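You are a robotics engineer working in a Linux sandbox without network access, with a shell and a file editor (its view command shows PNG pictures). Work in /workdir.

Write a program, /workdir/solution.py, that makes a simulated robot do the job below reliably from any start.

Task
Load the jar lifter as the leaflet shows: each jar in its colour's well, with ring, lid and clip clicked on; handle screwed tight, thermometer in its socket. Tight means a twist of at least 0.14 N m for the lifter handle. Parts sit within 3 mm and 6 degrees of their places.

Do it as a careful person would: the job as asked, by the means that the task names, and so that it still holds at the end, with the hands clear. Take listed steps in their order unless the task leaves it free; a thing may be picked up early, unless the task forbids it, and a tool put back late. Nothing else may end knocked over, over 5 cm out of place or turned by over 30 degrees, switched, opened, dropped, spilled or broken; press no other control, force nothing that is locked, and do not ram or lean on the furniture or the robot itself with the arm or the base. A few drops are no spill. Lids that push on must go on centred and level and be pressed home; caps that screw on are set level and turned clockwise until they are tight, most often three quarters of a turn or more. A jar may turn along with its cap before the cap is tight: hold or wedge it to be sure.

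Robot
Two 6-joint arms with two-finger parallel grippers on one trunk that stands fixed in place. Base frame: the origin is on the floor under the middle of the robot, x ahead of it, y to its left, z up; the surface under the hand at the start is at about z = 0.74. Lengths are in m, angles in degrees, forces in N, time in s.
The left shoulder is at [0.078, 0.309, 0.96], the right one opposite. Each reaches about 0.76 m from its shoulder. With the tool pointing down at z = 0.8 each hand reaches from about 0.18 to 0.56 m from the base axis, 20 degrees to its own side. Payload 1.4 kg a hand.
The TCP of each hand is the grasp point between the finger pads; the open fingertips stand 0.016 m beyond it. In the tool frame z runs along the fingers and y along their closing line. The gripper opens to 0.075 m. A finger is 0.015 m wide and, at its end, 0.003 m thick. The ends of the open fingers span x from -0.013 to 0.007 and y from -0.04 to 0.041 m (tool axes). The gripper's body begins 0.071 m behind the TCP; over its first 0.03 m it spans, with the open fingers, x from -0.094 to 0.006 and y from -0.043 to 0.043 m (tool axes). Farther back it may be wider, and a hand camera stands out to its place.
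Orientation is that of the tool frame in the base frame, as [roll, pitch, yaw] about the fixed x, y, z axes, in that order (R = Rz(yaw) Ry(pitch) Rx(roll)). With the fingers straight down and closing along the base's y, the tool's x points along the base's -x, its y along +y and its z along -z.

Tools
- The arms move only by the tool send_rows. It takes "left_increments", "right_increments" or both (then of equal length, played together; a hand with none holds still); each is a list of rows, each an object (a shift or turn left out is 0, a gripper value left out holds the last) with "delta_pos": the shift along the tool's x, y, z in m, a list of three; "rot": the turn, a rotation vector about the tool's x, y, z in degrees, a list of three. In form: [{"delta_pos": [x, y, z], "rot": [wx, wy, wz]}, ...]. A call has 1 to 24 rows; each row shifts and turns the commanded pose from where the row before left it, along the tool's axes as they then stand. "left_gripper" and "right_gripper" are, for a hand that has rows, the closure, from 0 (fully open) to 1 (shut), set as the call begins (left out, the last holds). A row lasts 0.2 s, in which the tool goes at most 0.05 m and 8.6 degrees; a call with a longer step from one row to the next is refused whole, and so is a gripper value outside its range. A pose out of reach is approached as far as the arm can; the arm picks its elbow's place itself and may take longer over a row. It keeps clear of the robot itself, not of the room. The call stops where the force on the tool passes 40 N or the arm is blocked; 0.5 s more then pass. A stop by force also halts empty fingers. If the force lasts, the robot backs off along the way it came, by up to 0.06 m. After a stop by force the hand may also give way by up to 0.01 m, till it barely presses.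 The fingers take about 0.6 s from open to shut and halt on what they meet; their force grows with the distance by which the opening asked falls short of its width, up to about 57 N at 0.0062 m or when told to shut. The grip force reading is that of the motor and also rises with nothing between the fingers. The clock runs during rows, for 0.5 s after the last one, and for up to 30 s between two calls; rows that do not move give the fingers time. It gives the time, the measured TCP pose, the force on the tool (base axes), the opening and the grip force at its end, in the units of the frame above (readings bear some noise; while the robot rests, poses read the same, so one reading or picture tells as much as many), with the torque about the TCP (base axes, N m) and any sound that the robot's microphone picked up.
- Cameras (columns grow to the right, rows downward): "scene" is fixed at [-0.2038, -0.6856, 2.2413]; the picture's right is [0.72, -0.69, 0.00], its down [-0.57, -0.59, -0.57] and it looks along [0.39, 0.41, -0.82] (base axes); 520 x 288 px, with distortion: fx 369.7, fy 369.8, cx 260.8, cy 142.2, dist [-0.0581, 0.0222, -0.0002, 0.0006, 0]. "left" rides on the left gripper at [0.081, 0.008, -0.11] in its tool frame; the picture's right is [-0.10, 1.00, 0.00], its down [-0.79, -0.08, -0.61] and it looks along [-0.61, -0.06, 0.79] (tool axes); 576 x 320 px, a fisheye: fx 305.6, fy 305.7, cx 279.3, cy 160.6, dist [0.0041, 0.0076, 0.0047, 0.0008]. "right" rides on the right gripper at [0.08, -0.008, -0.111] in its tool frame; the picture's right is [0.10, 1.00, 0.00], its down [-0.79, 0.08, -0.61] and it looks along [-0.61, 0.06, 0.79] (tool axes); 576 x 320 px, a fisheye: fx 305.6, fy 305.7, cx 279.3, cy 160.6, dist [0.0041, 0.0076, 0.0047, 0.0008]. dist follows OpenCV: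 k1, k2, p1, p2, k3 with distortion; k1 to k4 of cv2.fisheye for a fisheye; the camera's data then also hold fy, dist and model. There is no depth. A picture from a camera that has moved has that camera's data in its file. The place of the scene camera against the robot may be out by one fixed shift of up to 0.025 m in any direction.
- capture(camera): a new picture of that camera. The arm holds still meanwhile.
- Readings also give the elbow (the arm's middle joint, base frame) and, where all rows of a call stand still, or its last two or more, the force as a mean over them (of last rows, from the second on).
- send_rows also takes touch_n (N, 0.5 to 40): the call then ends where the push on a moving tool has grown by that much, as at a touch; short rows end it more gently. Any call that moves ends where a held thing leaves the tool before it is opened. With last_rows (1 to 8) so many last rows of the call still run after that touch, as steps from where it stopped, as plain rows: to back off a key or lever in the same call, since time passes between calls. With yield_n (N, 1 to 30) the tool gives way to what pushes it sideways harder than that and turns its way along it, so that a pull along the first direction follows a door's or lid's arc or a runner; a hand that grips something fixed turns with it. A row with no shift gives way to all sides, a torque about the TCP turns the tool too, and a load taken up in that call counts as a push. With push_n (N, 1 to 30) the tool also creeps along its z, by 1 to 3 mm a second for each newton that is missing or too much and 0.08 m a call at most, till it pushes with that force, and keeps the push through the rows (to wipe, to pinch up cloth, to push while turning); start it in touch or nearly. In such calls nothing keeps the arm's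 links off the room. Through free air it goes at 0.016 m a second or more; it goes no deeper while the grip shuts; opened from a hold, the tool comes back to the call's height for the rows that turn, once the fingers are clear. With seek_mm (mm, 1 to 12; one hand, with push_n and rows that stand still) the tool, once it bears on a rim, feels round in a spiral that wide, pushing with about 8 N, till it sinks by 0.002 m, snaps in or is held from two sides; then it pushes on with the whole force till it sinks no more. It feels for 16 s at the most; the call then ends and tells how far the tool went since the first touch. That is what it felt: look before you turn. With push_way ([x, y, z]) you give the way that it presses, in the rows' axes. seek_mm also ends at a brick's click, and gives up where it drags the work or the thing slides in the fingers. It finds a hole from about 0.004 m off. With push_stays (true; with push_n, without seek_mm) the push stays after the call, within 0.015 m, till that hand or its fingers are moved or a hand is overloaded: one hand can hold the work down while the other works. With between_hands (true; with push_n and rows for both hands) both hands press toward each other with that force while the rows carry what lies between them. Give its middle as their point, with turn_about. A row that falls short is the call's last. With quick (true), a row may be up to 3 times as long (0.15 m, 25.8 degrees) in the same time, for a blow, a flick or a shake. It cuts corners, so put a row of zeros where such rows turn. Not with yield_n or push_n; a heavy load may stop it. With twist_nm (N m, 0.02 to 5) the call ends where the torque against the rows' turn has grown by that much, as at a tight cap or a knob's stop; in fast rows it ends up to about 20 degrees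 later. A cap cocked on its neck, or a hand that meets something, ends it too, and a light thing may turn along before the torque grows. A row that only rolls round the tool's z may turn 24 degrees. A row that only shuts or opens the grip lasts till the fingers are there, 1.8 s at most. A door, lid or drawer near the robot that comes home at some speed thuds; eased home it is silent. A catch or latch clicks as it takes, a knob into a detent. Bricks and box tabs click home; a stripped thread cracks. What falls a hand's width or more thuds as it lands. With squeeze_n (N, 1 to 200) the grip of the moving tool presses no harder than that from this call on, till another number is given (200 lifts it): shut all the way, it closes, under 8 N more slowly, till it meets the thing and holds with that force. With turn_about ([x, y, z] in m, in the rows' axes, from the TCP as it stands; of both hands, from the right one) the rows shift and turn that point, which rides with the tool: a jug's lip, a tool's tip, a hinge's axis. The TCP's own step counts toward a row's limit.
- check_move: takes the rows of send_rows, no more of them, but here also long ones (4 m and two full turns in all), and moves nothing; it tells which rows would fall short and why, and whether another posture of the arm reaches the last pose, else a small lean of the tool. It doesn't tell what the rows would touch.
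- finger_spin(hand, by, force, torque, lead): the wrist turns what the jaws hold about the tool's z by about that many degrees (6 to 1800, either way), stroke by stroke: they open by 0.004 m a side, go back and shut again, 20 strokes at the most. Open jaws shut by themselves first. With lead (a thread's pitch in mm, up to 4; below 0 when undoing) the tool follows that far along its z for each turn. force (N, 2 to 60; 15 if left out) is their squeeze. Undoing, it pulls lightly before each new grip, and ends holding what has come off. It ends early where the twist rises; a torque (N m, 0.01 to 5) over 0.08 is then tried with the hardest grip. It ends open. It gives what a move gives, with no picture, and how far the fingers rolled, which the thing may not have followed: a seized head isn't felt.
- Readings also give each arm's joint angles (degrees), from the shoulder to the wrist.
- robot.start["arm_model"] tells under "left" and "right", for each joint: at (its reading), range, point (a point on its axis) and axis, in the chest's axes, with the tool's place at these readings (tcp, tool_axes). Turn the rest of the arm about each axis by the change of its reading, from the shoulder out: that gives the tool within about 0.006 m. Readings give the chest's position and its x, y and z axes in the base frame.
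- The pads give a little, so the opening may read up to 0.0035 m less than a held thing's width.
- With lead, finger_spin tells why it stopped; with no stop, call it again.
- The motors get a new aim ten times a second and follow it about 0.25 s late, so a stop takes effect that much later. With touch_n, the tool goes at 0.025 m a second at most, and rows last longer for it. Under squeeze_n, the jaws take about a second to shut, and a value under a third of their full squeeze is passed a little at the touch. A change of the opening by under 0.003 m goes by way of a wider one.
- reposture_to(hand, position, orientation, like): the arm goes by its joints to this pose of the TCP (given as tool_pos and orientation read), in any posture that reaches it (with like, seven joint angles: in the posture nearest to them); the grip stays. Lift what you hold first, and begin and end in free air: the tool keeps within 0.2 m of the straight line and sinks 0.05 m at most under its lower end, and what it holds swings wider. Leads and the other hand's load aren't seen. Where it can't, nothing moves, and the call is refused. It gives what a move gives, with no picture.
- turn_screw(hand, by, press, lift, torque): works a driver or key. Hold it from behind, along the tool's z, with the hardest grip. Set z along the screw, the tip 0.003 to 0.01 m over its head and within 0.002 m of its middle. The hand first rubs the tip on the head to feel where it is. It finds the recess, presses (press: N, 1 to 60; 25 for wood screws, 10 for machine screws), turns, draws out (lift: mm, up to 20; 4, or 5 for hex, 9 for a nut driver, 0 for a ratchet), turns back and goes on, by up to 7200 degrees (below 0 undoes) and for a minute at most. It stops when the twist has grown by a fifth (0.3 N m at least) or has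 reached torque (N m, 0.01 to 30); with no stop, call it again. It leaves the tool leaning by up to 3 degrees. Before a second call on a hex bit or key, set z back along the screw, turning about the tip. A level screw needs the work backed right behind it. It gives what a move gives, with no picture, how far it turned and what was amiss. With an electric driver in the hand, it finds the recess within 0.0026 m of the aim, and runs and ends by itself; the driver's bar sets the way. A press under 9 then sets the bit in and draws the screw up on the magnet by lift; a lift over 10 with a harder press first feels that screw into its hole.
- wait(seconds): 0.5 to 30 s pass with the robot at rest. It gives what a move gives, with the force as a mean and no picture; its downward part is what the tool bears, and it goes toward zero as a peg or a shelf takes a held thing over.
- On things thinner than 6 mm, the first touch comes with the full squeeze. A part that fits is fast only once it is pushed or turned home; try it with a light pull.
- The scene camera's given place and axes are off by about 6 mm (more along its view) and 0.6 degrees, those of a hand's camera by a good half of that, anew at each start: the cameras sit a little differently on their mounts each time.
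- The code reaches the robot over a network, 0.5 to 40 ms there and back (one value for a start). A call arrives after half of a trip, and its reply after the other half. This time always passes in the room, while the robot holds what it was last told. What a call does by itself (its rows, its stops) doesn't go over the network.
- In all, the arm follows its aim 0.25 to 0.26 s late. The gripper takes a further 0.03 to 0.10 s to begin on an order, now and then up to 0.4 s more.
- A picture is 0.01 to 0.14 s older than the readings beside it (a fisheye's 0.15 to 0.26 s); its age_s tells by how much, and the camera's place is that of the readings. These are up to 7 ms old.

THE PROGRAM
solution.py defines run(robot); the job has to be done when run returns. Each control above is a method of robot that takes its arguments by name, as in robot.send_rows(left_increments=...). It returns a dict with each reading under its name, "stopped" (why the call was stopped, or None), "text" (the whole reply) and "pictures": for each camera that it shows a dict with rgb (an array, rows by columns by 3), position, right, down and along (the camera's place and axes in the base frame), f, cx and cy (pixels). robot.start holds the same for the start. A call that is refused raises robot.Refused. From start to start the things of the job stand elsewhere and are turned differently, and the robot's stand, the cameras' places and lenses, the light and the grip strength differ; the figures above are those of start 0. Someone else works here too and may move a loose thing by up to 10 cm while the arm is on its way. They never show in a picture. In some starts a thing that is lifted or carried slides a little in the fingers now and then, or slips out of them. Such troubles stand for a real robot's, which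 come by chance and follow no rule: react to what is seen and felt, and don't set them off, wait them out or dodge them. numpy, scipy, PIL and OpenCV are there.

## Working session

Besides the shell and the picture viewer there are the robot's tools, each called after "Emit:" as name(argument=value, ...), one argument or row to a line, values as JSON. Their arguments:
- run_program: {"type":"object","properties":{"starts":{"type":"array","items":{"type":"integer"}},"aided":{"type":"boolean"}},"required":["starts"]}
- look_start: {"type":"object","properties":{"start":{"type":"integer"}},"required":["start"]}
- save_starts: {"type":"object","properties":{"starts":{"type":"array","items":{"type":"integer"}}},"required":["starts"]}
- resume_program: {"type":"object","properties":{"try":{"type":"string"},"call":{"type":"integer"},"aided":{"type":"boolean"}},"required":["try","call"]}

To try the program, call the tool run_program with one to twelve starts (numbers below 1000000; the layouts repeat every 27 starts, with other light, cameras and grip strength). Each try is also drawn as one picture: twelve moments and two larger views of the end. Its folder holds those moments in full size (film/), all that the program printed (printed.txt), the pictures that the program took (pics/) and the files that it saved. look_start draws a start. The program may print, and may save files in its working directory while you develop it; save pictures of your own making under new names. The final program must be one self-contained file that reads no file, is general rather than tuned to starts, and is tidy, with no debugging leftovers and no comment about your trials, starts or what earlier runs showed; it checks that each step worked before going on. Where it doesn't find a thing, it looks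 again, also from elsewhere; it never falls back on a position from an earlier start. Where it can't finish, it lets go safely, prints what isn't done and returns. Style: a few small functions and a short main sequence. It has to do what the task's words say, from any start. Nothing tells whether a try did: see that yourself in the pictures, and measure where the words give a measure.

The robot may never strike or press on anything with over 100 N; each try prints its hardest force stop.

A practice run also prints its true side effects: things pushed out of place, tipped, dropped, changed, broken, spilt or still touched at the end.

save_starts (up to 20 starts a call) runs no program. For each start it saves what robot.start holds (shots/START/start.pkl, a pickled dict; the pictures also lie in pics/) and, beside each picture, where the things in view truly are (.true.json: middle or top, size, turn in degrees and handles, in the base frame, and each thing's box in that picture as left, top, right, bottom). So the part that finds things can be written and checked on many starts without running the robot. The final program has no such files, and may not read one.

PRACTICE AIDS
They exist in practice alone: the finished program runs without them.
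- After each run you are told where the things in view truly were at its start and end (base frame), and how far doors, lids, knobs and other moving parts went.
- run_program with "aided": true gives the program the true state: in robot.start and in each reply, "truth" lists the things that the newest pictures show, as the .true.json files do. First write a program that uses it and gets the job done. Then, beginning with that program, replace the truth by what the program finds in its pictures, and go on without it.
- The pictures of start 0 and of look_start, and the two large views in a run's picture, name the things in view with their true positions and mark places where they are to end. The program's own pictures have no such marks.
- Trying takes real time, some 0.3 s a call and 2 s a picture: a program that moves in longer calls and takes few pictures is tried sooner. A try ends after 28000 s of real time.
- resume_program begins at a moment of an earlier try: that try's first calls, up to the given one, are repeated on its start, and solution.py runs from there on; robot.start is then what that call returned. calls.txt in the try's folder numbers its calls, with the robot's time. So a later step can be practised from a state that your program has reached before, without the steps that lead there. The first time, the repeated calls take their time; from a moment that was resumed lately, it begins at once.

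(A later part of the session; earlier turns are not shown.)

```bash
cd /workdir && cat src/d_vision.py src/e_world.py
```

```text
# ------------------------------------------------------------------------------------- pictures


def blurred(image, sigma):
    return cv2.GaussianBlur(image, (0, 0), sigma)


def lookup(image, pixels):
    u, v = np.moveaxis((pixels + 0.5).astype(np.int32), -1, 0)
    return image[v.clip(0, image.shape[0] - 1), u.clip(0, image.shape[1] - 1)]


class Picture:
    """A hand camera's picture, with maps of its edges' directions and of its paints."""

    def __init__(self, data, hand):
        self.data, self.hand, self.camera = data, hand, hand.camera(hand.world.state)
        self.rgb = blurred(data["rgb"].astype(np.float32), 0.6)
        self.inside = np.pad(np.ones(np.subtract(self.rgb.shape[:2], 8), bool), 4)
        cover = np.zeros(self.inside.shape, np.uint8)
        for solid in gripper(round(hand.opening))[:6]:
            outline = self.project(moved(inverse(self.camera) @ hand.pose(), solid.lines[:, :3]))
            cv2.fillConvexPoly(cover, cv2.convexHull(outline.round().astype(np.int32)), 1)
        self.free = self.inside & (cv2.dilate(cover, np.ones((7, 7), np.uint8)) == 0)
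        red, green, blue = np.moveaxis(np.log(self.rgb + 10), -1, 0)
        self.tint = np.dstack([red - green, green - blue, (red + green + blue) / 3])
        dx, dy = (cv2.Sobel(self.tint * np.float32([1.5, 1, 1]), -1, *d) / 8 for d in ((1, 0), (0, 1)))
        strength = np.sum(dx * dx + dy * dy, 2, keepdims=True) + 0.05**2
        self.grain = np.dstack([np.sum(dy * dy - dx * dx, 2), -2 * np.sum(dx * dy, 2)]) / strength
        self.paints = {}

    def project(self, points):
        """Pixels of points that are given in the camera's frame."""
        lens, off = self.data, size(points[..., :2]) + 1e-9
        a = np.minimum(np.arctan2(off, points[..., 2]), 1.4)
        scale = a * np.polyval([*lens["dist"][::-1], 1], a * a) / off
        return points[..., :2] * scale[..., None] * [lens["f"], lens["fy"]] + [lens["cx"], lens["cy"]]

    def paint(self, name):
        """How well each pixel fits a paint, from 0 to 1."""
        if name not in self.paints:
            low, high = np.float32(PAINTS[name]).T
            miss = np.maximum(low - self.tint, self.tint - high).clip(0) / np.float32([0.05, 0.06, 0.2])
            self.paints[name] = np.exp(-np.sum(miss**2, 2)) * self.free
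        return self.paints[name]

    def edges_near(self, pixels, normals, reach):
        """How far along each normal the likeliest edge lies, and whether there is one."""
        steps = np.arange(-reach - 0.75, reach + 0.8, 0.25)
        grid = (pixels[:, None] + normals[:, None] * steps[:, None]).astype(np.float32)
        colours = cv2.remap(self.rgb, grid[..., 0], grid[..., 1], cv2.INTER_CUBIC)
        slope, steps = size(colours[:, 4:] - colours[:, :-4]), steps[3:-3]
        before, here, after = slope[:, :-2], slope[:, 1:-1], slope[:, 2:]
        peaks = here * (here >= np.maximum(before, after)) * np.exp(-(steps / reach) ** 2)
        best = np.arange(len(pixels)), peaks.argmax(1)
        fine = (before - after)[best] / np.minimum((before - 2 * here + after)[best], -1e-6) / 8
        return steps[best[1]] + fine.clip(-0.2, 0.2), peaks[best] > 3


# Ranges of log(red / green), log(green / blue) and log(brightness).
PAINTS = {
    "green": [(-0.6, -0.1), (0.4, 2), (0, 9)], "orange": [(0.35, 0.8), (0.6, 2), (0, 9)],
    "purple": [(0.1, 1), (-1, -0.12), (0, 9)], "steel": [(-0.08, 0.08), (-0.12, 0.1), (4.2, 9)],
    "black": [(-0.08, 0.1), (-0.15, 0.1), (0, 4.3)], "red": [(0.6, 2), (0, 0.6), (0, 9)],
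    "gold": [(0, 0.25), (0.3, 2), (4.5, 9)], "brown": [(0.3, 0.6), (0.2, 0.6), (0, 4.2)],
    "gooseberry": [(-0.4, -0.03), (0.15, 2), (0, 9)], "apricot": [(0.45, 0.9), (0.5, 2), (0, 9)],
    "plum": [(0.05, 1), (-1, -0.05), (0, 9)], "glass": [(-9, 9), (-9, 9), (0, 9)],
}


# ---------------------------------------------------------------------------------------- world


class World:
    """The filter's state and covariance, and the things whose poses it holds."""

    def __init__(self):
        self.state, self.cov, self.things, self.arms = np.zeros(0), np.zeros((0, 0)), [], []

    def claim(self, spread):
        """Add states with these standard deviations, and return their indices."""
        count = len(spread)
        self.state, self.cov = np.pad(self.state, (0, count)), np.pad(self.cov, (0, count))
        slots = np.arange(len(self.state))[-count:]
        self.fade(slots, spread, 0)
        return slots

    def fade(self, slots, spread, keep=1.0):
        """Keep a share of what is known about some states, and add fresh doubt."""
        scale = np.ones(len(self.state))
        scale[slots] = keep
        self.state, self.cov = self.state * scale, self.cov * np.outer(scale, scale)
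        self.cov[slots, slots] += np.square(spread)

    def pose(self, state=None):
        return np.eye(4)

    def unhidden(self, points, eye, things):
        depth = np.zeros(len(points))
        for thing in things:
            local = moved(inverse(thing.pose()), np.vstack([points, eye]))
            depth += sum(s.passed(local[:-1], local[-1]) for s in thing.solids if s.paint != "glass")
        return depth < 0.5

    def gaps(self, points, skip=()):
        """How far each point is from the table and from the things."""
        gaps = points[..., 2].copy()
        for thing in self.things:
            pose = thing.pose()
            near = size(points - spot(pose)) < thing.extent + 70
            if thing not in skip and near.any():
                local = moved(inverse(pose), points[near])
                berth = 30 * (thing.kind == "hand")
                gaps[near] = np.min([gaps[near], *(solid.gap(local) - berth for solid in thing.solids)], 0)
        return gaps


class Thing:
    """Some solids that ride on a base: the world, a hand or another thing."""

    def __init__(self, world, kind, solids=None):
        self.world, self.kind, self.solids = world, kind, solids or SHAPES[kind]
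        self.skin = np.vstack([solid.skin for solid in self.solids])
        self.slots, self.extent = world.claim([0.01] * 6), size(self.skin).max()

    def put(self, base, pose, spread, pivot=None):
        """Set it on a base; the spread is along and about the base's axes, at a pivot."""
        place = inverse(base.pose()) @ pose
        self.base, self.pivot = base, shift(*spot(place if pivot is None else inverse(base.pose()) @ pivot))
        self.place = inverse(self.pivot) @ place
        self.world.fade(self.slots, spread, 0)
        return self

    def pose(self, state=None):
        state = self.world.state if state is None else state
        return self.base.pose(state) @ nudged(self.pivot, state[..., self.slots]) @ self.place


class Match:
    """The best fit of a thing to a picture, within what the filter allows."""

    def __init__(self, picture, thing):
        self.picture, self.thing, self.world = picture, thing, thing.world
        self.mask = picture.inside if thing.kind == "fingers" else picture.free
        self.edge = self.colour = self.seen = 0.0
        self.z = np.zeros(6)
        root = np.linalg.cholesky(self.world.cov + 1e-9 * np.eye(len(self.world.cov)))
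        doubt = step_between(self.relative(self.world.state), self.relative(self.world.state + root.T / 100))
        self.modes = np.linalg.svd(doubt, full_matrices=False)[0].T @ root.T
        if self.outline(loosely=True):
            self.search()
            if all(self.outline() and self.refine(reach) for reach in (3, 2)):
                self.rate()

    def relative(self, state):
        return inverse(self.picture.hand.camera(state)) @ self.thing.pose(state)

    def pixels(self, points):
        """Where points of the thing show, and how that changes with the six modes of doubt."""
        z = self.z + np.eye(7, 6, -1) / 100
        pixels = self.picture.project(moved(self.relative(self.world.state + z @ self.modes), points))
        return pixels[0], (pixels[1:] - pixels[0]) * 100

    def outline(self, loosely=False):
        """Choose the edge and skin points that can be seen; False if they are too few."""
        thing, mask = self.thing, self.picture.inside if loosely else self.mask
        eye = spot(inverse(self.relative(self.world.state + self.z @ self.modes)))

        def bare(points, things):
            return self.world.unhidden(moved(thing.pose(), points), moved(thing.pose(), eye)[0], things)

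        others = [t for t in self.world.things if t not in (thing, self.picture.hand.body)]
        lines = np.vstack([s.edges(eye) for s in thing.solids])
        lines = lines[bare(lines[:, :3], [thing])]
        shown = bare(lines[:, :3], others) & lookup(self.mask, self.pixels(lines[:, :3])[0])
        self.points, self.seen = lines[shown, :3], shown.mean()
        along = self.pixels(self.points + lines[shown, 3:] / 10)[0] - self.pixels(self.points)[0]
        du, dv = (along / (size(along)[:, None] + 1e-9)).T
        self.normals, self.grain = np.stack([dv, -du], 1), np.stack([du * du - dv * dv, 2 * du * dv], 1)
        self.skins = {}
        for paint in {s.paint for s in thing.solids} - {"glass"}:
            skin = np.vstack([s.skin for s in thing.solids if s.paint == paint])
            skin = skin[bare(skin, others + [thing]) & lookup(self.picture.free, self.pixels(skin)[0])]
            if len(skin) > 3:
                self.skins[paint] = skin[::1 + len(skin) // 40]
        return len(self.points) >= 12

    def search(self):
        """Try many poses against ever sharper maps of edges and paints."""
        rng, few = np.random.default_rng(0), slice(None, None, 1 + len(self.points) // 150)
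        best, width = np.zeros((1, 6)), 1.3 * np.eye(6)
        for sigma in (6, 3, 1.5, 0.8):
            start, slopes = self.pixels(self.points[few])
            axes, spread, _ = np.linalg.svd(slopes.reshape(6, -1) / np.sqrt(len(start)), full_matrices=False)
            if spread[0] < 1.5 * sigma and sigma > 1:
                continue
            z = best[rng.integers(len(best), size=1500)] + rng.normal(size=(1500, 6)) @ width
            grain = blurred(self.picture.grain * self.mask[..., None], sigma)
            score = np.sum(lookup(grain, start + np.tensordot(z - self.z, slopes, 1)) * self.grain[few], 2).mean(1)
            for paint, skin in self.skins.items():
                start, slopes = self.pixels(skin)
                fits = lookup(blurred(self.picture.paint(paint), sigma), start + np.tensordot(z - self.z, slopes, 1))
                score += 0.6 * fits.mean(1) / len(self.skins)
            best = z[np.argsort(0.004 * np.sum(z * z, 1) - score)[:15]]
            self.z, width = best[0], (axes * np.minimum(0.7, 0.8 * sigma / (spread + 1e-9))).T

    def refine(self, reach):
        start = self.pixels(self.points)[0]
        offset, found = self.picture.edges_near(start, self.normals, reach)
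        goal = start + self.normals * offset[:, None]
        self.trust = found * (np.sum(lookup(self.picture.grain, goal) * self.grain, 1) / 0.4).clip(0, 1)
        for _ in range(4):
            pixels, slopes = self.pixels(self.points)
            self.miss, rows = np.sum((goal - pixels) * self.normals, 1), np.sum(slopes * self.normals, 2)
            weight = self.trust / (1 + (4 * self.miss / reach) ** 2) / (0.3 + len(goal) / 150)
            self.information = (rows * weight) @ rows.T + np.eye(6)
            self.z = self.z + np.linalg.solve(self.information, rows @ (weight * self.miss) - self.z)
        return True

    def rate(self):
        self.edge = np.mean(self.trust * np.exp(-self.miss**2 / 2))
        fits = [lookup(self.picture.paint(p), self.pixels(skin)[0]).mean() for p, skin in self.skins.items()]
        self.colour = np.mean(fits or 0)

    def accept(self):
        self.world.state = self.world.state + self.z @ self.modes
        self.world.cov = self.world.cov - self.modes.T @ (np.eye(6) - inverse(self.information)) @ self.modes


PLAY = np.array([0.1, 0.08, 0.08, 0.12, 0.12, 0.12])
BACKLASH = np.array([0.17, 0, 0, 0.1, 0.1, 0.05])
STIFFNESS = np.radians([80, 80, 80, 10, 10, 10])  # N m per degree


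class Hand:
    """Where a hand truly is: its motors' readings, corrected by the filter."""

    def __init__(self, world, side):
        self.world, self.side, self.joints, self.aim = world, side, np.zeros(6), None
        self.offset, self.sag = world.claim([0.8, 0.8, 1, 2, 2, 2]), world.claim([0.01, 0.1, 0.2, 0.4, 0.4, 0.01])
        self.foot, self.mount = world.claim([10, 3, 3, 0.3, 0.8, 0.01]), world.claim([3, 2, 3.5, 0.3, 0.3, 0.3])
        self.play = world.claim(PLAY)
        self.sign = np.sign(SHOULDER[side][1])
        self.lens = shift(80.3, 7.9 * self.sign, -110.8) @ turn("z", 90 + 5.6 * self.sign) @ turn("x", -37.74)

    def pose(self, state=None):
        x = self.world.state if state is None else state
        joints = self.joints + self.lash + x[..., self.offset] + x[..., self.sag] * self.load + x[..., self.play]
        return self.footing(x) @ frames(self.side, joints)[6]

    def footing(self, state):
        foot = shift(*SHOULDER[self.side])
        return nudged(foot, state[..., self.foot]) @ inverse(foot)

    def error_at(self, joints):
        x = self.world.state
        return x[self.offset] + x[self.sag] * weight_torques(frames(self.side, joints))

    def frames_at(self, joints):
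        return self.footing(self.world.state) @ np.array(frames(self.side, joints + self.error_at(joints)))

    def joints_to(self, tool):
        joints = joints_for(self.side, inverse(self.footing(self.world.state)) @ tool)
        return joints - self.error_at(joints)

    def camera(self, state):
        return self.pose(state) @ nudged(self.lens, state[..., self.mount])

    def read(self, reply):
        tool = shift(*np.multiply(reply[self.side + "_tool_pos"], 1000) - [0, 0, TABLE])
        tool[:3, :3] = Rotation.from_euler("xyz", reply[self.side + "_orientation"], degrees=True).as_matrix()
        joints = joints_for(self.side, tool)
        keep = np.exp(-np.abs(joints - self.joints) / 3)
        self.world.fade(self.play, PLAY * np.sqrt(1 - keep**2), keep)
        self.joints, self.opening = joints, reply[self.side + "_opening"] * 1000
        self.halted = reply["stopped"] or "out of reach" * ("out of reach" in reply["text"])
        self.aim = joints if self.aim is None or self.halted else self.aim
        self.load = weight_torques(frames(self.side, joints))
        self.lash = BACKLASH * np.tanh((self.load - STIFFNESS * (self.aim - joints)) / np.repeat([0.2, 0.05], 3))
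```

```bash
cd /workdir && cat src/f_arms.py exp/dev.py exp/common.py mk tools/core.py tools/u1.py tools/see.py tools/mock.py
```

```text
# ----------------------------------------------------------------------------------------- arms

BAND = np.array([0.3, 0.75, 0.3, 0.4, 0.3, 0.3])  # friction lets each joint trail its aim by so much
SCATTER = np.array([0.07, 0.15, 0.3, 0.25, 0.15, 0.1])  # and stops it so unevenly
SUBSETS = np.array(list(itertools.product((0, 1), repeat=6))[1:])


class Setback(Exception):
    """A step did not work; it may be tried again."""


def links(chain):
    """Points along the forearm and the wrist."""
    elbow, wrist = spot(chain[2] @ shift(60, 0, 60)), spot(chain[3])
    return np.stack([*np.linspace(elbow, wrist, 6), spot(chain[4]), spot(chain[5] @ shift(40))], -2)


def detours(ends):
    """Joint paths between two stances: straight, then ever higher, then at random."""
    rng = np.random.default_rng(0)
    for n in range(-1, 100):
        over = ends.copy()
        if n >= 0:
            over[:, 2] = ends[:, 2].max() + 45 * (n % 5)
            over += (n > 4) * rng.uniform([-25, -200, -50, -30, -20, -15], [25, 30, 0, 30, 20, 15], (1 + n % 2, 6))
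            over[:, 2] = over[:, 2].clip(None, 440)
            over[:, 1] = over[:, 1].clip(120, np.sqrt(514**2 - over[:, 2] ** 2))
        legs = [np.linspace(a, b, 1 + int(np.ceil(size((b - a) / [2.5, 20, 20, 6, 4, 4]))))[1:]
                for a, b in itertools.pairwise([ends[0], *over, ends[1]])]
        yield joints_at(np.vstack([ends[0], *legs]))


class Arm(Hand):
    def __init__(self, robot, world, side):
        super().__init__(world, side)
        self.robot, self.held, self.droop = robot, None, np.zeros(6)
        self.read(robot.start)
        self.body, self.fingers = (Thing(world, kind, gripper(75)).put(self, self.pose(), 0.01) for kind in ("hand", "fingers"))
        self.home = shift(200, 500 * self.sign, 260) @ turn("z", 55 * self.sign) @ DOWN
        world.arms.append(self)
        world.things.append(self.body)

    @property
    def other(self):
        return next(arm for arm in self.world.arms if arm is not self)

    def send(self, path=(), opening=None, **options):
        """Play a path of joint aims as rows, and come to rest."""
        aims = [self.aim]
        for aim in path:
            step = step_between(*frames(self.side, np.array([aims[-1], aim]))[6])
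            aims += list(np.linspace(aims[-1], aim, 2 + int(max(size(step[:3]) / 40, size(step[3:]) / 7)))[1:])
        tools = frames(self.side, np.array(aims + aims[-1:] * 2))[6]
        rows = [{"delta_pos": (step[:3] / 1000).tolist(), "rot": step[3:].tolist()}
                for step in step_between(np.eye(4), inverse(tools[:-1]) @ tools[1:])]
        if opening is not None:
            options[self.side + "_gripper"] = float(np.clip(1 - opening / 75, 0, 1))
        self.aim = aims[-1]
        for first in range(0, len(rows), 24):
            self.reply = self.robot.send_rows(**{self.side + "_increments": rows[first:first + 24]}, **options)
            self.read(self.reply)
            self.body.solids = gripper(round(self.opening))
            if self.halted:
                return False
        return True

    def grip(self, opening, squeeze=200):
        self.send([self.aim] * 5, opening, squeeze_n=squeeze)

    def follow(self, path, free=True, **options):
        """Lead the joints along a path, ahead of their friction; in free air, learn how they droop."""
        ways = np.sign(np.diff([self.joints, *path], axis=0).round(3))
        if not self.send(path + self.droop + BAND * ways, **options) and free:
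            raise Setback(f"the {self.side} arm was stopped: {self.halted}")
        if free:
            self.droop = (self.droop + 0.6 * (path[-1] - self.joints)).clip(-3, 3)

    def glide(self, goal, pace=8, **options):
        """Move the tool in a straight line, by so many mm a row."""
        step = step_between(self.pose(), goal)
        shares = np.linspace(0, 1, 2 + int(size(step * [1, 1, 1, 2, 2, 2]) / pace))
        path = self.joints_to(nudged(self.pose(), shares[:, None] * step))
        self.follow((path[1:] - path[0] + self.joints).clip(LOWEST - 1, HIGHEST + 1), **options)

    def settle(self, goal, allowed, point=np.eye(4), tries=10):
        """Twitch as few joints as will do, until a point on the tool is as near its goal as allowed."""
        for _ in range(tries):
            error = step_between(self.pose() @ point, goal @ point) / allowed
            if size(error) < 1:
                return True
            here = self.frames_at(self.joints + np.eye(7, 6, -1))[6] @ point
            slopes = step_between(here[0], here[1:]) / allowed
            steps = error @ np.linalg.pinv(SUBSETS[:, :, None] * slopes)
            cost = size(error - steps @ slopes) ** 2 + SUBSETS @ (SCATTER * size(slopes)) ** 2 + size(steps / 5) ** 2
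            self.follow([(self.joints + steps[cost.argmin()]).clip(LOWEST - 1, HIGHEST + 1)])
        return False

    def push(self, force, point):
        """The joint aims that make the arm bear on a point with a force, without moving."""
        turning = torques(self.frames_at(self.joints), point, force) / STIFFNESS
        return self.joints + self.droop + turning + BAND * np.tanh(2 * turning / BAND)

    def room(self, joints, opening, skip=()):
        """The clearance to spare at these joint angles, for the arm and for what it holds."""
        chain, points = self.frames_at(joints), probes(round(opening))
        margins = 1 + 0.04 * (16 - points[:, 2])
        if self.held and self.held not in skip:
            load = moved(inverse(self.pose()) @ self.held.pose(), thinned(self.held.skin, 8))
            points, margins = np.vstack([points, load]), np.append(margins, np.ones(len(load)))
        points, margins = np.concatenate([moved(chain[6], points), links(chain)], -2), np.append(margins, [42] * 8)
        room = (self.world.gaps(points, (self.body, self.held, *skip)) - margins).min(-1)
        if self.other.body in skip:
            return room
        apart = size(points[..., None, :] - links(self.other.frames_at(self.other.joints))).min(-1)
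        return np.minimum(room, (apart - margins - 45).min(-1))

    def strain(self, tools, opening, skip=()):
        """How awkward each tool pose is: infinite where it is out of reach or collides."""
        joints = self.joints_to(tools)
        cost, able = np.full(tools.shape[:-2], np.inf), slack(joints) > 0
        room = self.room(joints[able], opening, skip)
        cost[able] = np.where(room > 0, np.exp(-room.clip(0) / 3) + np.exp(-slack(joints[able]) / 5), np.inf)
        return cost

    def route(self, goal, opening):
        """The joint path to a pose that leaves the most room, or None."""
        best, most = None, -4.0
        for path in detours(stance_for(self.side, frames(self.side, np.array([self.joints, self.joints_to(goal)]))[6])):
            if most < -0.5 and slack(path).min() > min(0, *slack(path[[0, -1]])) - 0.5:
                room, steps = self.room(path, opening), 1.5 * np.arange(len(path))
                spare = (room - np.minimum(room[0] + steps, room[-1] + steps[::-1]).clip(None, 18)).min()
                if spare > most:
                    best, most = path, spare
        return best

    def travel(self, goal, opening=None):
        path = self.route(goal, max(self.opening, opening or 0))
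        if path is None:
            raise Setback(f"the {self.side} arm finds no free way")
        self.follow(path[-max(1, len(path) - 1):], opening=opening)

    def picture(self):
        return Picture(self.robot.capture(camera=self.side)["pictures"][self.side], self)

    def fit_fingers(self, picture):
        """Learn from the fingers' outline how the camera sits on its mount."""
        self.fingers.solids = [Wire(np.vstack([f[0, 2], f[:3, 3]])) for f in (finger(s, self.opening) for s in (-1, 1))]
        sight(picture, self.fingers)

    def look(self, *things):
        """Take a picture, and tell for each thing whether it was where it should be."""
        picture = self.picture()
        return [sight(picture, thing) for thing in things]


def sight(picture, thing):
    match = Match(picture, thing)
    good = bool(match.seen > 0.15 and match.edge > 0.36)
    if good:
        match.accept()
    return good


# ---- dev tail
import pickle, sys, traceback, copyreg, time, gzip
np.set_printoptions(precision=1,suppress=True,linewidth=200,floatmode='fixed',legacy='1.25')
KIND={'jar lifter':'lifter','bottled plum jar':'plum','bottled apricot jar':'apricot','bottled gooseberry jar':'gooseberry','rubber ring':'ring','bottling lid':'lid','spring clip':'clip','lifter handle':'handle','bottling thermometer':'thermometer','ring board':'board','drilled block':'block'}
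def true_pose(t):
    c=np.array(t['centre'])*1000-[0,0,TABLE];k=KIND[t['name']]
    return shift(*c)@turn('z',t['yaw'])@turn('x',t['tilt'] if k in('handle','thermometer') and t['tilt']>60 else 0)@shift(z=-t['size'][2]*500)
def freeze(w):
    ids={id(o):i for i,o in enumerate([w]+w.arms+w.things)}
    A=[{k:(ids.get(id(v)) if k=='held' else v) for k,v in vars(a).items() if k not in('robot','world','body','fingers','reply')} for a in w.arms]
    T=[{k:(ids.get(id(v),0) if k=='base' else v) for k,v in vars(t).items() if k not in('world','solids','skin')} for t in w.things]
    return dict(state=w.state,cov=w.cov,arms=A,things=T)
class Spy:
    def __init__(s,robot):
        global SPY;SPY=s;s.r=robot;s.start=robot.start;s.Refused=robot.Refused;s.n=0;s.truth=robot.start.get('truth',[]);s.all=list(s.truth);s.w=None;s.t=0;s.log=[]
    def __getattr__(s,name):
        def call(**kw):
            r=getattr(s.r,name)(**kw);s.n+=1;s.t=r.get('time',s.t)
            if name=='capture':
                s.truth=r.get('truth') or [];s.all+=s.truth
                if s.w: pickle.dump(dict(freeze(s.w),cam=kw['camera'],pic=r['pictures'][kw['camera']],truth=s.truth),gzip.open('snap%04d.pkl'%s.n,'wb',1))
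            else:
                s.log.append((s.n,kw,{k:v for k,v in r.items() if k not in('pictures','truth')}))
                odd=[l for l in r['text'].split('\n') if 'out of reach' in l or not l.startswith(('left','right','chest','time'))]
                if odd or r['stopped']: say('  !!',r['stopped'],odd)
            return r
        return call
def say(*a): print('[%d]'%SPY.n,' '.join(' '.join('%.2f'%x if isinstance(x,float) else str(x) for x in a).split(' ')).replace('True','T').replace('False','F').replace('   ',' ').replace('  ',' ').replace('  ',' ').replace('[ ','['),file=open('log.txt','a'))
def terr(th,truth=None):
    T=[t for t in (truth or SPY.truth) if KIND.get(t['name'])==th.kind]
    if not T: return 'no truth'
    c=spot(th.pose()@shift(z=T[0]['size'][2]*500));t=min(T,key=lambda t:size(np.array(t['centre'])*1000-[0,0,TABLE]-c));p=np.array(t['centre'])*1000-[0,0,TABLE]
    return '%s est-true %s true %s tilt %s/%.1f yaw %s/%.0f'%(th.kind,c-p,p.round().astype(int),t['tilt'],np.degrees(np.arccos(min(1,th.pose()[2,2]))),t['yaw'],angle(*th.pose()[1::-1,0]))
def from_truth(w,spread=2.):
    TT=[]
    for t in SPY.all[::-1]:
        if t['name'] in KIND and not any(o['name']==t['name'] and np.allclose(o['centre'],t['centre'],atol=0.02) for o in TT): TT.append(t)
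    for t in TT:
        k=KIND[t['name']];rod=k in('handle','thermometer');P=true_pose(t)
        if any(o.kind==k and size(spot(o.pose())-spot(P))<20 for o in w.things): continue
        w.things.append(Thing(w,k).put(w,P,[.3,.3,.05,.02,.02,.4] if k=='lifter' else [spread,spread,1,1,1,1] if rod else [spread,spread,.1,.05,.05,1.5 if k in('clip','block','board') else .01],P@shift(z=100*rod)))
def run(robot):
    try: main(Spy(robot))
    except Exception as e: say(traceback.format_exc()[-700:]);print(repr(e))
    pickle.dump(SPY.log,open('log.pkl','wb'));say('cpu',time.process_time())
SURVEY=[((220,380,250),15,-3),((400,440,240),20,3),((470,250,220),-5,10),((400,70,220),-15,8),((250,140,250),-20,-3)]
GRIPS={**{f:(58,4,56) for f in FRUITS},'ring':(2.5,13,56),'lid':(8,11,53),'clip':(33,12,15)}
def grasps(kind):
    h,d,_=GRIPS[kind];tilts=np.arange(-10,46,5.)
    G=shift(z=h)@turn('z',np.arange(0,360,180 if kind=='clip' else 15))[:,None]@turn('y',-tilts)@DOWN@shift(2,0,-d)
    low=moved(G,finger(1,0)[0])[...,2].min(-1);floor={'ring':-1,'lid':2.5,'clip':27.5}.get(kind,0)
    return shift(z=(floor-low).clip(0))@G,(tilts/40)**2
def view(arm,target,dist,yaw,tilt):
    R=turn('z',yaw)@turn('y',-tilt)@DOWN
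    return shift(*target)@R@shift(0,0,-dist)
def setup(robot,survey=True):
    w=World();robot.w=w;A=[Arm(robot,w,s) for s in SHOULDER];w.things.append(Thing(w,'shelf').put(w,np.eye(4),.01));from_truth(w);L=next(t for t in w.things if t.kind=='lifter')
    for a in A: a.travel(a.home)
    for a in A:
        s=a.sign
        for i,((x,y,z),yaw,tilt) in enumerate(SURVEY):
            a.travel(shift(x,y*s,z)@turn('z',yaw*s)@turn('y',-tilt)@DOWN,0);p=a.picture();from_truth(w)
            if i in(1,2): a.fit_fingers(p)
            if i>2: sight(p,L)
        c=spot(L.pose());hd=angle(*(c-SHOULDER[a.side])[1::-1]);t0=np.clip((size((c-SHOULDER[a.side])[:2])-470)/4,0,30)
        for i,(d,yaw,tilt) in enumerate([(170,0,10),(120,40,8),(110,-40,8),(120,0,30),(80,0,3)]):
            T=view(a,c+[0,0,30],d,hd+yaw,t0+tilt)
            if np.isfinite(a.strain(T[None],75)[0]):
                a.travel(T,75);p=a.picture();sight(p,L)
                if i in(1,2): a.fit_fingers(p)
        a.travel(a.home)
    return w,A,L
def ease(a,pose,G,op,lift,skip=()):
    T=pose@G;skip=(a.other.body,*skip)
    return np.maximum(a.strain(T,op,skip),a.strain(shift(z=lift)@T,op,skip))
def pick(a,part,g,width,op=None,squeeze=200):
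    op=op or width+14
    a.travel(shift(z=60)@part.pose()@g,op);say(a.look(part),terr(part))
    a.glide(shift(z=32 if part.kind in FRUITS else 15)@part.pose()@g);say(a.look(part),terr(part))
    a.glide(part.pose()@g,4);ok=a.settle(part.pose()@g,[1.3,1.3,.8,2,2,3]);say('settled',ok,step_between(a.pose(),part.pose()@g))
    a.look(part);before=a.pose()
    a.grip(0,squeeze);say('gripped',a.opening,a.reply[a.side+'_finger_force'],step_between(before,a.pose()))
    rel=inverse(a.pose())@part.pose();rel[1,3]-=(rel@g)[1,3]
    part.put(a,a.pose()@rel,[1.5,.4,1.5,1.5,3,1.5],a.pose());a.held=part
    a.glide(shift(z=50)@a.pose(),5);say(a.look(part),terr(part),'inhand',a.world.state[part.slots],a.opening)
def rel(part,seat): return step_between(seat,part.pose())
#!/bin/sh
cd /workdir; cat src/[a-y]_*.py exp/dev.py exp/common.py "$@" > solution.py
import glob,sys,os,pickle,time
os.environ['OMP_NUM_THREADS']=os.environ['OPENBLAS_NUM_THREADS']='1'
sys.path.insert(0,'/workdir/tools')
from mont import mont
for _f in sorted(glob.glob('/workdir/src/[a-y]_*.py')): exec(compile(open(_f).read(),_f,'exec'))
cv2.setNumThreads(1)
np.set_printoptions(precision=2,suppress=True,linewidth=200)
exec(open('/workdir/exp/dev.py').read())
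def draw(m,w=None,zoom=320,text=''):
    px=m.pixels(m.points)[0]
    if len(px)==0: return np.zeros((zoom,zoom,3),'u1')
    c=(px.min(0)+px.max(0))/2;w=w or max(np.ptp(px,axis=0).max()*1.15+10,40);s=zoom/w
    im=cv2.warpAffine(m.picture.data['rgb'][...,::-1].copy(),np.array([[-s,0,zoom/2+s*c[0]],[0,-s,zoom/2+s*c[1]]]),(zoom,zoom),flags=cv2.INTER_CUBIC)
    g=m.trust*np.exp(-m.miss**2/2) if hasattr(m,'miss') and len(m.miss)==len(px) else np.zeros(len(px))
    for p,k in zip(px,g): cv2.circle(im,tuple(np.round((zoom/2-s*(p-c))*16).astype(int)),14,(0,255,0) if k>.5 else (255,0,0),-1,cv2.LINE_AA,4)
    cv2.putText(im,'%s e%.2f c%.2f s%.2f z%.1f'%(text,m.edge,m.colour,m.seen,size(m.z)),(2,12),0,0.42,(0,255,255),1)
    return im

class Dummy:
    start=pickle.load(open('/workdir/shots/0/start.pkl','rb'))
def thaw(f):
    d=pickle.load(gzip.open(f));w=World();A=[Arm(Dummy,w,s) for s in SHOULDER]
    w.things+=[Thing(w,t['kind']) for t in d['things'][2:]];O=[w]+w.arms+w.things
    for a,v in zip(A,d['arms']): vars(a).update(v);a.held=O[v['held']] if v['held'] else None;a.body.solids=gripper(round(a.opening))
    for t,v in zip(w.things,d['things']): vars(t).update(v);t.base=O[v['base']]
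    w.state,w.cov=d['state'],d['cov'];a=A[d['cam']=='right']
    return w,a,Picture(d['pic'],a),d['truth']
def snap(run,n): return thaw('/workdir/runs/%s/snap%04d.pkl'%(run,n))
def snaps(run): return sorted(int(f[-8:-4]) for f in glob.glob('/workdir/runs/%s/snap*.pkl'%run))
from core import *
def surveyed(run):
    N=snaps(run);w,_,_,_=snap(run,max(n for n in N if n<=46));P=[];T=[]
    for n in N:
        d=pickle.load(gzip.open('/workdir/runs/%s/snap%04d.pkl'%(run,n)));i=int(d['cam']=='right');a=w.arms[i]
        if n<=46 and d['arms'][i]['opening']<5:
            vars(a).update(d['arms'][i]);w.state[a.play]=0;P.append(Picture(d['pic'],a));T+=d['truth']
    return w,P,T
if __name__=='__main__':
  ims=[]
  for run in sys.argv[1:]:
    w,P,T=surveyed(run);x,y=np.mgrid[860:160:-1.4,650:-650:-1.4];G=np.stack([x,y,0*x+14],-1);S=0;W=1e-9
    for p in P:
        c=moved(inverse(p.camera),G);u=p.project(c).astype('f4');k=lookup(p.free,u)*(300/size(c))**6;S=S+cv2.remap(p.rgb,u[...,0],u[...,1],1)*k[...,None];W=W+k
    ims.append((S/W[...,None])[...,::-1].astype('u1'))
  mont(ims,'view/a.png',2)
# see.py RUN n:kind[,kind] ...   (n: alone = whole picture)  -> view/a.png
from core import *
ims=[];Z=int(os.environ.get('Z',330))
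for arg in sys.argv[1:]:
    if ':' not in arg: run=arg;continue
    n,kinds=arg.split(':');w,a,p,T=snap(run,int(n))
    if not kinds:
        im=cv2.resize(p.data['rgb'][::-1,::-1,::-1],(2*Z,Z),interpolation=cv2.INTER_CUBIC);cv2.putText(im,n,(2,12),0,0.42,(0,255,255),1);ims+=[im[:,:Z],im[:,Z:]];continue
    for k in kinds.split(','):
        th=min([t for t in w.things if t.kind==k or k=='jar' and t.kind in FRUITS],key=lambda t:size(spot(t.pose())-spot(a.pose()))+1e3*(t is a.body))
        m=Match(p,th);ims.append(draw(m,zoom=Z,text=n));b=th.pose()
        if m.edge>.36: m.accept()
        print(n,'e%.2f c%.2f s%.2f'%(m.edge,m.colour,m.seen),terr(th,T),'moved',step_between(b,th.pose()))
mont(ims,'view/a.png',min(len(ims),1980//Z))
# kinematic stand-in for the robot (with joint deadband): catches crashes and refused rows before a real run
import os;os.environ['OMP_NUM_THREADS']=os.environ['OPENBLAS_NUM_THREADS']='1'
import sys,pickle,numpy as np
from scipy.spatial.transform import Rotation as Ro
G={};exec(open('/workdir/src/a_geom.py').read(),G)
B=np.array([0.3, 0.75, 0.3, 0.4, 0.3, 0.3])
class Mock:
    class Refused(Exception): pass
    def __init__(s,n):
        sys.path.insert(0,'/workdir/tools');from lay import things
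        s.start=pickle.load(open(f'/workdir/shots/{n}/start.pkl','rb'));s.start['truth']=things(n);s.r=dict(s.start,text='time');s.n=s.pics=0;s.r['left_mean force']=s.r['right_mean force']=[0,0,0];s.r['stopped']=s.start['stopped']=None;s.start.pop('time');s.cmd={};s.q={}
        for h in('left','right'):
            T=G['shift'](*np.array(s.r[h+'_tool_pos'])*1000-[0,0,740]);T[:3,:3]=Ro.from_euler('xyz',s.r[h+'_orientation'],degrees=True).as_matrix();s.cmd[h]=T;s.q[h]=G['joints_for'](h,T)
    def send_rows(s,**kw):
        s.r=dict(s.r);s.n+=1
        for h in('left','right'):
            rows=kw.get(h+'_increments')
            if rows is None: continue
            assert 1<=len(rows)<=24
            TT=[]
            for r in rows:
                d,w=r.get('delta_pos',[0]*3),r.get('rot',[0]*3);assert np.linalg.norm(d)<=.05 and np.linalg.norm(w)<=8.6,r
                M=np.eye(4);M[:3,3]=np.array(d)*1000;M[:3,:3]=Ro.from_rotvec(w,degrees=True).as_matrix();s.cmd[h]=s.cmd[h]@M;TT.append(s.cmd[h])
            for a in G['joints_for'](h,np.array(TT)): s.q[h]=s.q[h].clip(a-B,a+B)
            T=G['frames'](h,s.q[h])[6]
            s.r[h+'_tool_pos']=list((T[:3,3]+[0,0,740])/1000);s.r[h+'_orientation']=list(Ro.from_matrix(T[:3,:3]).as_euler('xyz',degrees=True));s.r['time']+=.5+.2*len(rows)
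            if h+'_gripper' in kw: assert 0<=kw[h+'_gripper']<=1;s.r[h+'_opening']=.075*(1-kw[h+'_gripper'])
        return s.r
    def capture(s,camera): s.n+=1;s.pics+=1;return dict(s.start,pictures={camera:dict(s.start['pictures'][camera],rgb=s.start['pictures'][camera]['rgb']*0+90)})
if __name__=='__main__':
    m=Mock(int(sys.argv[1]));os.system('rm -rf /tmp/mock');os.makedirs('/tmp/mock');os.chdir('/tmp/mock');g={};exec(compile(open('/workdir/solution.py').read(),'/workdir/solution.py','exec'),g);g['run'](m);print('mock ok',m.n,m.r['time'])
```

```bash
cd /workdir && cat exp/p2.py exp/p3.py tools/lay.py tools/feas.py; sed -n 40,80p exp/p1.py
```

```text
LEANS=np.array([-90,-75,-60,-50,-42,42,50,60,75,90.])
def rodgrasps(kind):
    return shift(z={'handle':134.5,'thermometer':120}[kind])@turn('z',np.arange(0,360,10))[:,None]@turn('y',-LEANS)@DOWN@shift(2,0,-6)
def observe(o,target,things,n=2):
    hd=angle(*(target-SHOULDER[o.side])[1::-1])
    C=[(d,hd+y,t) for d in(70,110,160) for y in range(-90,91,15) for t in(15,30,45,55)]
    T=np.array([view(o,target,*c) for c in C]);cost=o.strain(T,75);ok=np.isfinite(cost)
    room=np.zeros(len(T));room[ok]=o.room(o.joints_to(T[ok]),75)
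    eyes=spot(T@o.lens);ok&=room>12
    for i in np.flatnonzero(ok): ok[i]=o.world.unhidden(np.array([target,target-[0,0,12]]),eyes[i],[t for t in o.world.things if t not in(o.body,*things)]).all()
    rays=(eyes-target)/size(eyes-target)[:,None];info=(np.eye(3)-rays[:,:,None]*rays[:,None])*(200/size(eyes-target))[:,None,None]**2
    I=np.flatnonzero(ok);var=np.trace(inverse(info[I,None]+info[I]+1e-3*np.eye(3))[...,:2,:2],axis1=2,axis2=3)+cost[I,None]+cost[I]
    for i in I[list(np.unravel_index(var.argmin(),var.shape))]:
        o.travel(T[i],75);say('observer',C[i][0],C[i][1]-hd,C[i][2],o.look(*things),terr(things[-1]))
def twist(a):
    ch=a.frames_at(a.joints+np.eye(7,6,-1)/100)[6];J=step_between(ch[0],ch[1:])*100*[57.3/1000]*1 if 0 else step_between(ch[0],ch[1:])*100*np.repeat([.0573,1],3)
    return np.linalg.solve(J,STIFFNESS*(a.aim-a.droop-a.joints))
def rodplan(w,A,L,kind,signs=(1,-1)):
    part=next(t for t in w.things if t.kind==kind);G=rodgrasps(kind);local=shift(z=25.2) if kind=='handle' else shift(*SOCKET,25);opts=[]
    for a in A:
        c=ease(a,part.pose(),G,50,50)+ease(a,L.pose()@local,G,48,40).min(0)+abs(LEANS)/60+(LEANS<0)+np.where(np.isin(np.sign(LEANS),signs),0,np.inf)
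        i=np.unravel_index(c.argmin(),c.shape);opts.append((c[i],a,part,G[i],local,LEANS[i[1]]))
    return min(opts,key=lambda o:o[0])
def main(robot):
    w,A,L=setup(robot)
    for kind,entry in(('handle',10),('thermometer',17)):
        c,a,part,g,local,lean=rodplan(w,A,L,kind);say('PLAN',kind,a.side,c,lean)
        if not np.isfinite(c): continue
        pick(a,part,g,36);a.glide(shift(z=40)@a.pose())
        inh=lambda:inverse(a.pose())@part.pose()
        S=turn('z',np.arange(0,360,5));c=ease(a,L.pose()@local,S@inverse(inh()),48,40,(part,));spin=S[c.argmin()];say('seat cost',c.min(),np.flatnonzero(np.isfinite(c))*5,c.argmin()*5)
        seat=lambda up=0:L.pose()@local@spin@shift(z=up)
        a.travel(seat(entry+20)@inverse(inh()));a.glide(seat(entry+8)@inverse(inh()),4);T=[L,part]
        say(a.look(*T),terr(part),rel(part,seat()));o=a.other
        observe(o,spot(seat(entry+15)),T)
        for k in range(8):
            a.settle(seat(entry+3)@inverse(inh()),[.5,.5,1.5,1.5,1.5,5],inh(),4)
            b=rel(part,seat());s=a.look(*T);m=rel(part,seat());s+=o.look(*T);say(s,'pred',b[:3],'own',m[:3],'seen',rel(part,seat()))
            if k>0 and size(rel(part,seat())[:2])<.6: break
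        say(terr(part))
        for up in np.arange(entry-1,-8,-3):
            a.glide(seat(up)@inverse(inh()),1,free=False);say('down',up,rel(part,seat()),a.reply[a.side+'_mean force'])
        for F in (2,5):
            a.send(np.linspace(a.aim,a.push([0,0,-F],spot(part.pose())),4)[1:]);say('push',F,rel(part,seat()),a.reply[a.side+'_mean force'])
        o.look(*T);say(terr(part),rel(part,seat()));up=rel(part,seat())[2]
        if kind=='handle':
            o.travel(o.home)
            for ang in range(10,100,10):
                goal=seat(up-3)@turn('z',-ang)@inverse(inh())
                if not np.isfinite(a.strain(goal[None],48,(part,))[0]): break
                a.glide(goal,4,free=False);say('turn',ang,rel(part,seat()),twist(a)*[1,1,1,100,100,100])
        a.send([a.joints+a.droop]);a.grip(52);a.held=None;part.put(L,L.pose()@local@shift(z=up),[.7,.7,5,2,2,.01]);a.glide(a.pose()@shift(z=-35));say('released',a.look(*T),terr(part),terr(L),rel(part,L.pose()@local))
        if kind=='handle':
            a.travel(a.home);sp=np.arange(0,360,10);tl=np.arange(0,50,5.);G=shift(z=136)@turn('z',sp)[:,None]@turn('y',-tl)@DOWN@shift(2,0,-4);best=[]
            for b in A:
                ok=np.isfinite(ease(b,part.pose()@shift(z=-3),G,48,8))
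                run=np.cumprod([np.roll(ok,k,0) for k in range(13)],0).sum(0)*np.isfinite(b.strain(part.pose()@G@shift(z=-30),48));sc=run-tl/5;i=np.unravel_index(sc.argmax(),sc.shape);best.append((sc[i],b,G[i],run[i],tl[i[1]]))
            _,a,g,n,tilt=max(best,key=lambda o:o[0]);say('screw with',a.side,n,tilt);axis=lambda:L.pose()@local@shift(z=up)
            a.travel(axis()@g@shift(z=-30),48);a.look(*T);a.glide(axis()@g);hot=0
            for stroke in range(10):
                a.settle(axis()@g,[1,1,2,2,2,4],tries=4);a.grip(0);out=[]
                for ang in range(10,10*n,10):
                    a.glide(axis()@shift(z=-2)@turn('z',-ang)@g,4,free=False);tw=twist(a);out.append((tw[5]*100,a.reply[a.side+'_torque'][2]*100));hot+=tw[5]<-.3
                    if hot>5: break
                say('stroke',np.array(out).T.round().astype(int).tolist(),tw[:3]);a.send([a.joints+a.droop]);a.grip(48)
                a.follow(a.joints_to(axis()@turn('z',-np.arange(ang-5,-1,-5.))@g));say(a.look(*T),terr(part),terr(L));up=rel(part,L.pose()@local)[2]
                if hot>5: break
            a.glide(a.pose()@shift(z=-30))
        a.travel(a.home);a.other.travel(a.other.home)
def main(robot):
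    w,A,L=setup(robot);a=A[1];G,cost=grasps('lid')
    for part in [t for t in w.things if t.kind=='lid' and spot(t.pose())[1]<-100]:
        P=part.pose();c=(ease(a,P,G,65,40)+cost).min();say('lid',spot(P),size((spot(P)-SHOULDER['right'])[:2]),c)
        if np.isfinite(c): continue
        hd=angle(*(spot(P)-SHOULDER['right'])[1::-1]);C=np.array([(y,t,r) for y in(-30,-15,0,15,30) for t in range(30,66,4) for r in range(-100,101,25)],float)
        R=turn('z',hd+C[:,0])@turn('y',-C[:,1])@DOWN@turn('z',C[:,2]);tips=moved(R,probes(0)[:8]);low=tips[np.arange(len(R)),tips[...,2].argmin(1)]
        for back in (0,6,12,18):
            T=shift(*(spot(P)+[0,0,15]-low-back*turn('z',hd)[:3,0]).T)@R;c0=ease(a,np.eye(4),T,0,12,(part,));ok=np.isfinite(c0)
            if ok.any(): break
        say('press poses',back,ok.sum(),C[c0.argmin()],c0.min())
        if not ok.any(): continue
        opts=[]
        for d in (35,60,90,120):
            for az in range(100,261,16):
                m=d*turn('z',hd+az)[:3,0]
                if w.gaps(moved(P,part.skin[part.skin[:,2]>8])+np.linspace(0,1,8)[:,None,None]*m,(part,)).min()<4: continue
                c1=(ease(a,shift(*m)@P,G,65,40)+cost).min()
                c2=c0[ok]+a.strain(shift(*m)@T[ok],0,(part,))+a.strain(shift(*m/2)@T[ok],0,(part,))
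                opts.append((min(c1,size((spot(P)+m-SHOULDER['right'])[:2])/20)+c2.min()+d/100,c1,m,T[ok][c2.argmin()],C[ok][c2.argmin()]))
        c,c1,m,T,cc=min(opts,key=lambda o:o[0]);say('drag',c,c1,m,cc)
        if not np.isfinite(c): continue
        g=inverse(P)@T;a.travel(T@shift(z=-45),0);say(a.look(part),terr(part));a.glide(shift(z=10)@part.pose()@g,4);say(a.look(part),terr(part));T=part.pose()@g
        a.settle(shift(z=5)@T,[3,3,2,5,5,5],tries=3)
        a.glide(shift(z=-2)@T,2,free=False);tip=spot(part.pose())+[0,0,15];a.send([a.push([0,0,-5],tip)]);say('pressed',step_between(T,a.pose()),a.reply.get('right_mean force'))
        q=a.joints_to(shift(*(np.linspace(0,1,16)[:,None]*m).T)@a.pose());q+=a.joints-q[0]
        lead=torques(a.frames_at(q),tip+np.linspace(0,1,16)[:,None]*m,np.array([0,0,-6])+3*m/size(m))/STIFFNESS
        for k in(1,6,11):
            a.follow((q+lead)[k:k+5],free=False);a.picture();say('dragging',step_between(T,a.pose()),a.reply.get('right_mean force'),terr(part))
        a.send([a.joints+a.droop]);a.glide(shift(z=30)@a.pose());a.picture();say(terr(part));break
import json,numpy as np
def things(s):
    out=[]
    for c in ['scene','left','right']:
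        for t in json.load(open(f'/workdir/shots/{s}/pics/000_{c}.true.json'))['things']:
            if not any(o['name']==t['name'] and np.allclose(o['centre'],t['centre']) for o in out): out.append(t)
    return out
if __name__=='__main__':
    import collections
    for s in range(40):
        T=things(s)
        print(s,len(T),[(t['centre'],t['yaw']) for t in T if t['name']=='jar lifter'],[(t['centre'],t['yaw']) for t in T if t['name']=='ring board'])
    sz=collections.defaultdict(set)
    for s in range(40):
        for t in things(s): sz[t['name']].add((tuple(t['size']),t['tilt'],tuple(t['foot_top_z']),tuple(k for k in t if k not in 'name centre size yaw tilt foot_top_z box'.split())))
    for k,v in sz.items(): print(k,v)
exec(open("/workdir/tools/core.py").read())
from lay import things
exec(open('/workdir/exp/common.py').read());exec(open('/workdir/exp/p2.py').read())
class S: pass
for s in range(27):
    SPY=S();SPY.all=things(s);w=World();A=[Arm(Dummy,w,x) for x in SHOULDER];w.things.append(Thing(w,'shelf').put(w,np.eye(4),.01));from_truth(w);L=next(t for t in w.things if t.kind=='lifter');out=[]
    for k in('handle','thermometer'):
        for sg in(1,-1):
            if any(t.kind==k for t in w.things):
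                c,a,_,_,_,lean=rodplan(w,A,L,k,(sg,));out.append('%s %s %.1f %d'%(k[0],a.side[0],c,lean) if np.isfinite(c) else '-')
    print(s,any(t.kind=='block' for t in w.things),out)
    a.glide(shift(z=50)@a.pose(),5);say(a.look(part),terr(part),'inhand',a.world.state[part.slots],a.opening)
def rel(part,seat): return step_between(seat,part.pose())
def main(robot):
    w,A,L=setup(robot);jar=None
    for kinds,z,entry in((FRUITS,12,16),(['ring'],70.6,12),(['lid'],72,11),(['clip'],62,27)):
        opts=[]
        for part in [t for t in w.things if t.kind in kinds]:
            G,cost=grasps(part.kind);width=GRIPS[part.kind][2]
            base,local=(jar,shift(z=z)) if jar else (L,shift(*WELLS[FRUITS[part.kind]],z))
            for a in A:
                c=ease(a,part.pose(),G,width+14,60)+ease(a,base.pose()@local,G,width+8,entry+25).min(0)+cost
                if not jar: c=c+size(spot(base.pose()@local)-SHOULDER['right'])/100
                i=np.unravel_index(c.argmin(),c.shape);opts.append((c[i],a,part,G[i],base,local,i))
        c,a,part,g,base,local,i=min(opts,key=lambda o:o[0]);say('PLAN',part.kind,a.side,c,i)
        if not np.isfinite(c): break
        pick(a,part,g,width,squeeze=20 if part.kind=='ring' else 200)
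        inh=lambda:inverse(a.pose())@part.pose()
        S=turn('z',np.arange(0,360,180 if part.kind=='clip' else 10));c=ease(a,base.pose()@local,S@inverse(inh()),width+8,entry+25,(part,));spin=S[c.argmin()]
        seat=lambda up=0:base.pose()@local@spin@shift(z=up)
        a.travel(seat(entry+25)@inverse(inh()));T=[L]+([jar] if jar else [])+[part]
        say(a.look(*T),terr(part),rel(part,seat()))
        a.glide(seat(entry+3)@inverse(inh()),4)
        for k in range(8):
            if k: a.settle(seat(entry+3)@inverse(inh()),[.5,.5,1.5,1.5,1.5,3],inh(),1)
            b=rel(part,seat());s=a.look(*T);say(s,'pred',b,'seen',rel(part,seat()))
            if k>2 and size(rel(part,seat())[:2])<.6: break
        say(terr(part),'|',terr(base))
        for up in np.arange(entry-1,-6,-4):
            a.glide(seat(up)@inverse(inh()),1,free=False);say('down',up,rel(part,seat()),a.reply[a.side+'_mean force'])
        a.look(L);say(terr(part),rel(part,seat()))
        for F in (3,6,10,15,20,25) if jar else (3,):
            a.send(np.linspace(a.aim,a.push([0,0,-F],spot(part.pose())),4)[1:]);say('push',F,rel(part,seat()),a.reply[a.side+'_mean force'])
        a.send(np.linspace(a.aim,a.joints+a.droop,4)[1:]);a.look(L);say(terr(part),rel(part,seat()))
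        a.grip(width+10);a.held=None;part.put(base,base.pose()@local,[.7,.7,3 if jar else .2,1,1,.01]);a.glide(shift(z=45)@a.pose());say(a.look(*T),terr(part),'|',terr(base),rel(part,base.pose()@local))
        jar=jar or part;a.travel(a.home)
```

View /workdir/start0/pics/000_scene.png

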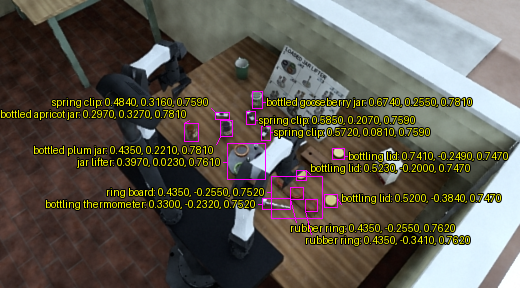

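```bash
cd /workdir && python3 tools/u1.py 016_start44 016_start48 016_start27 016_start41
```

```text
(no output)
```

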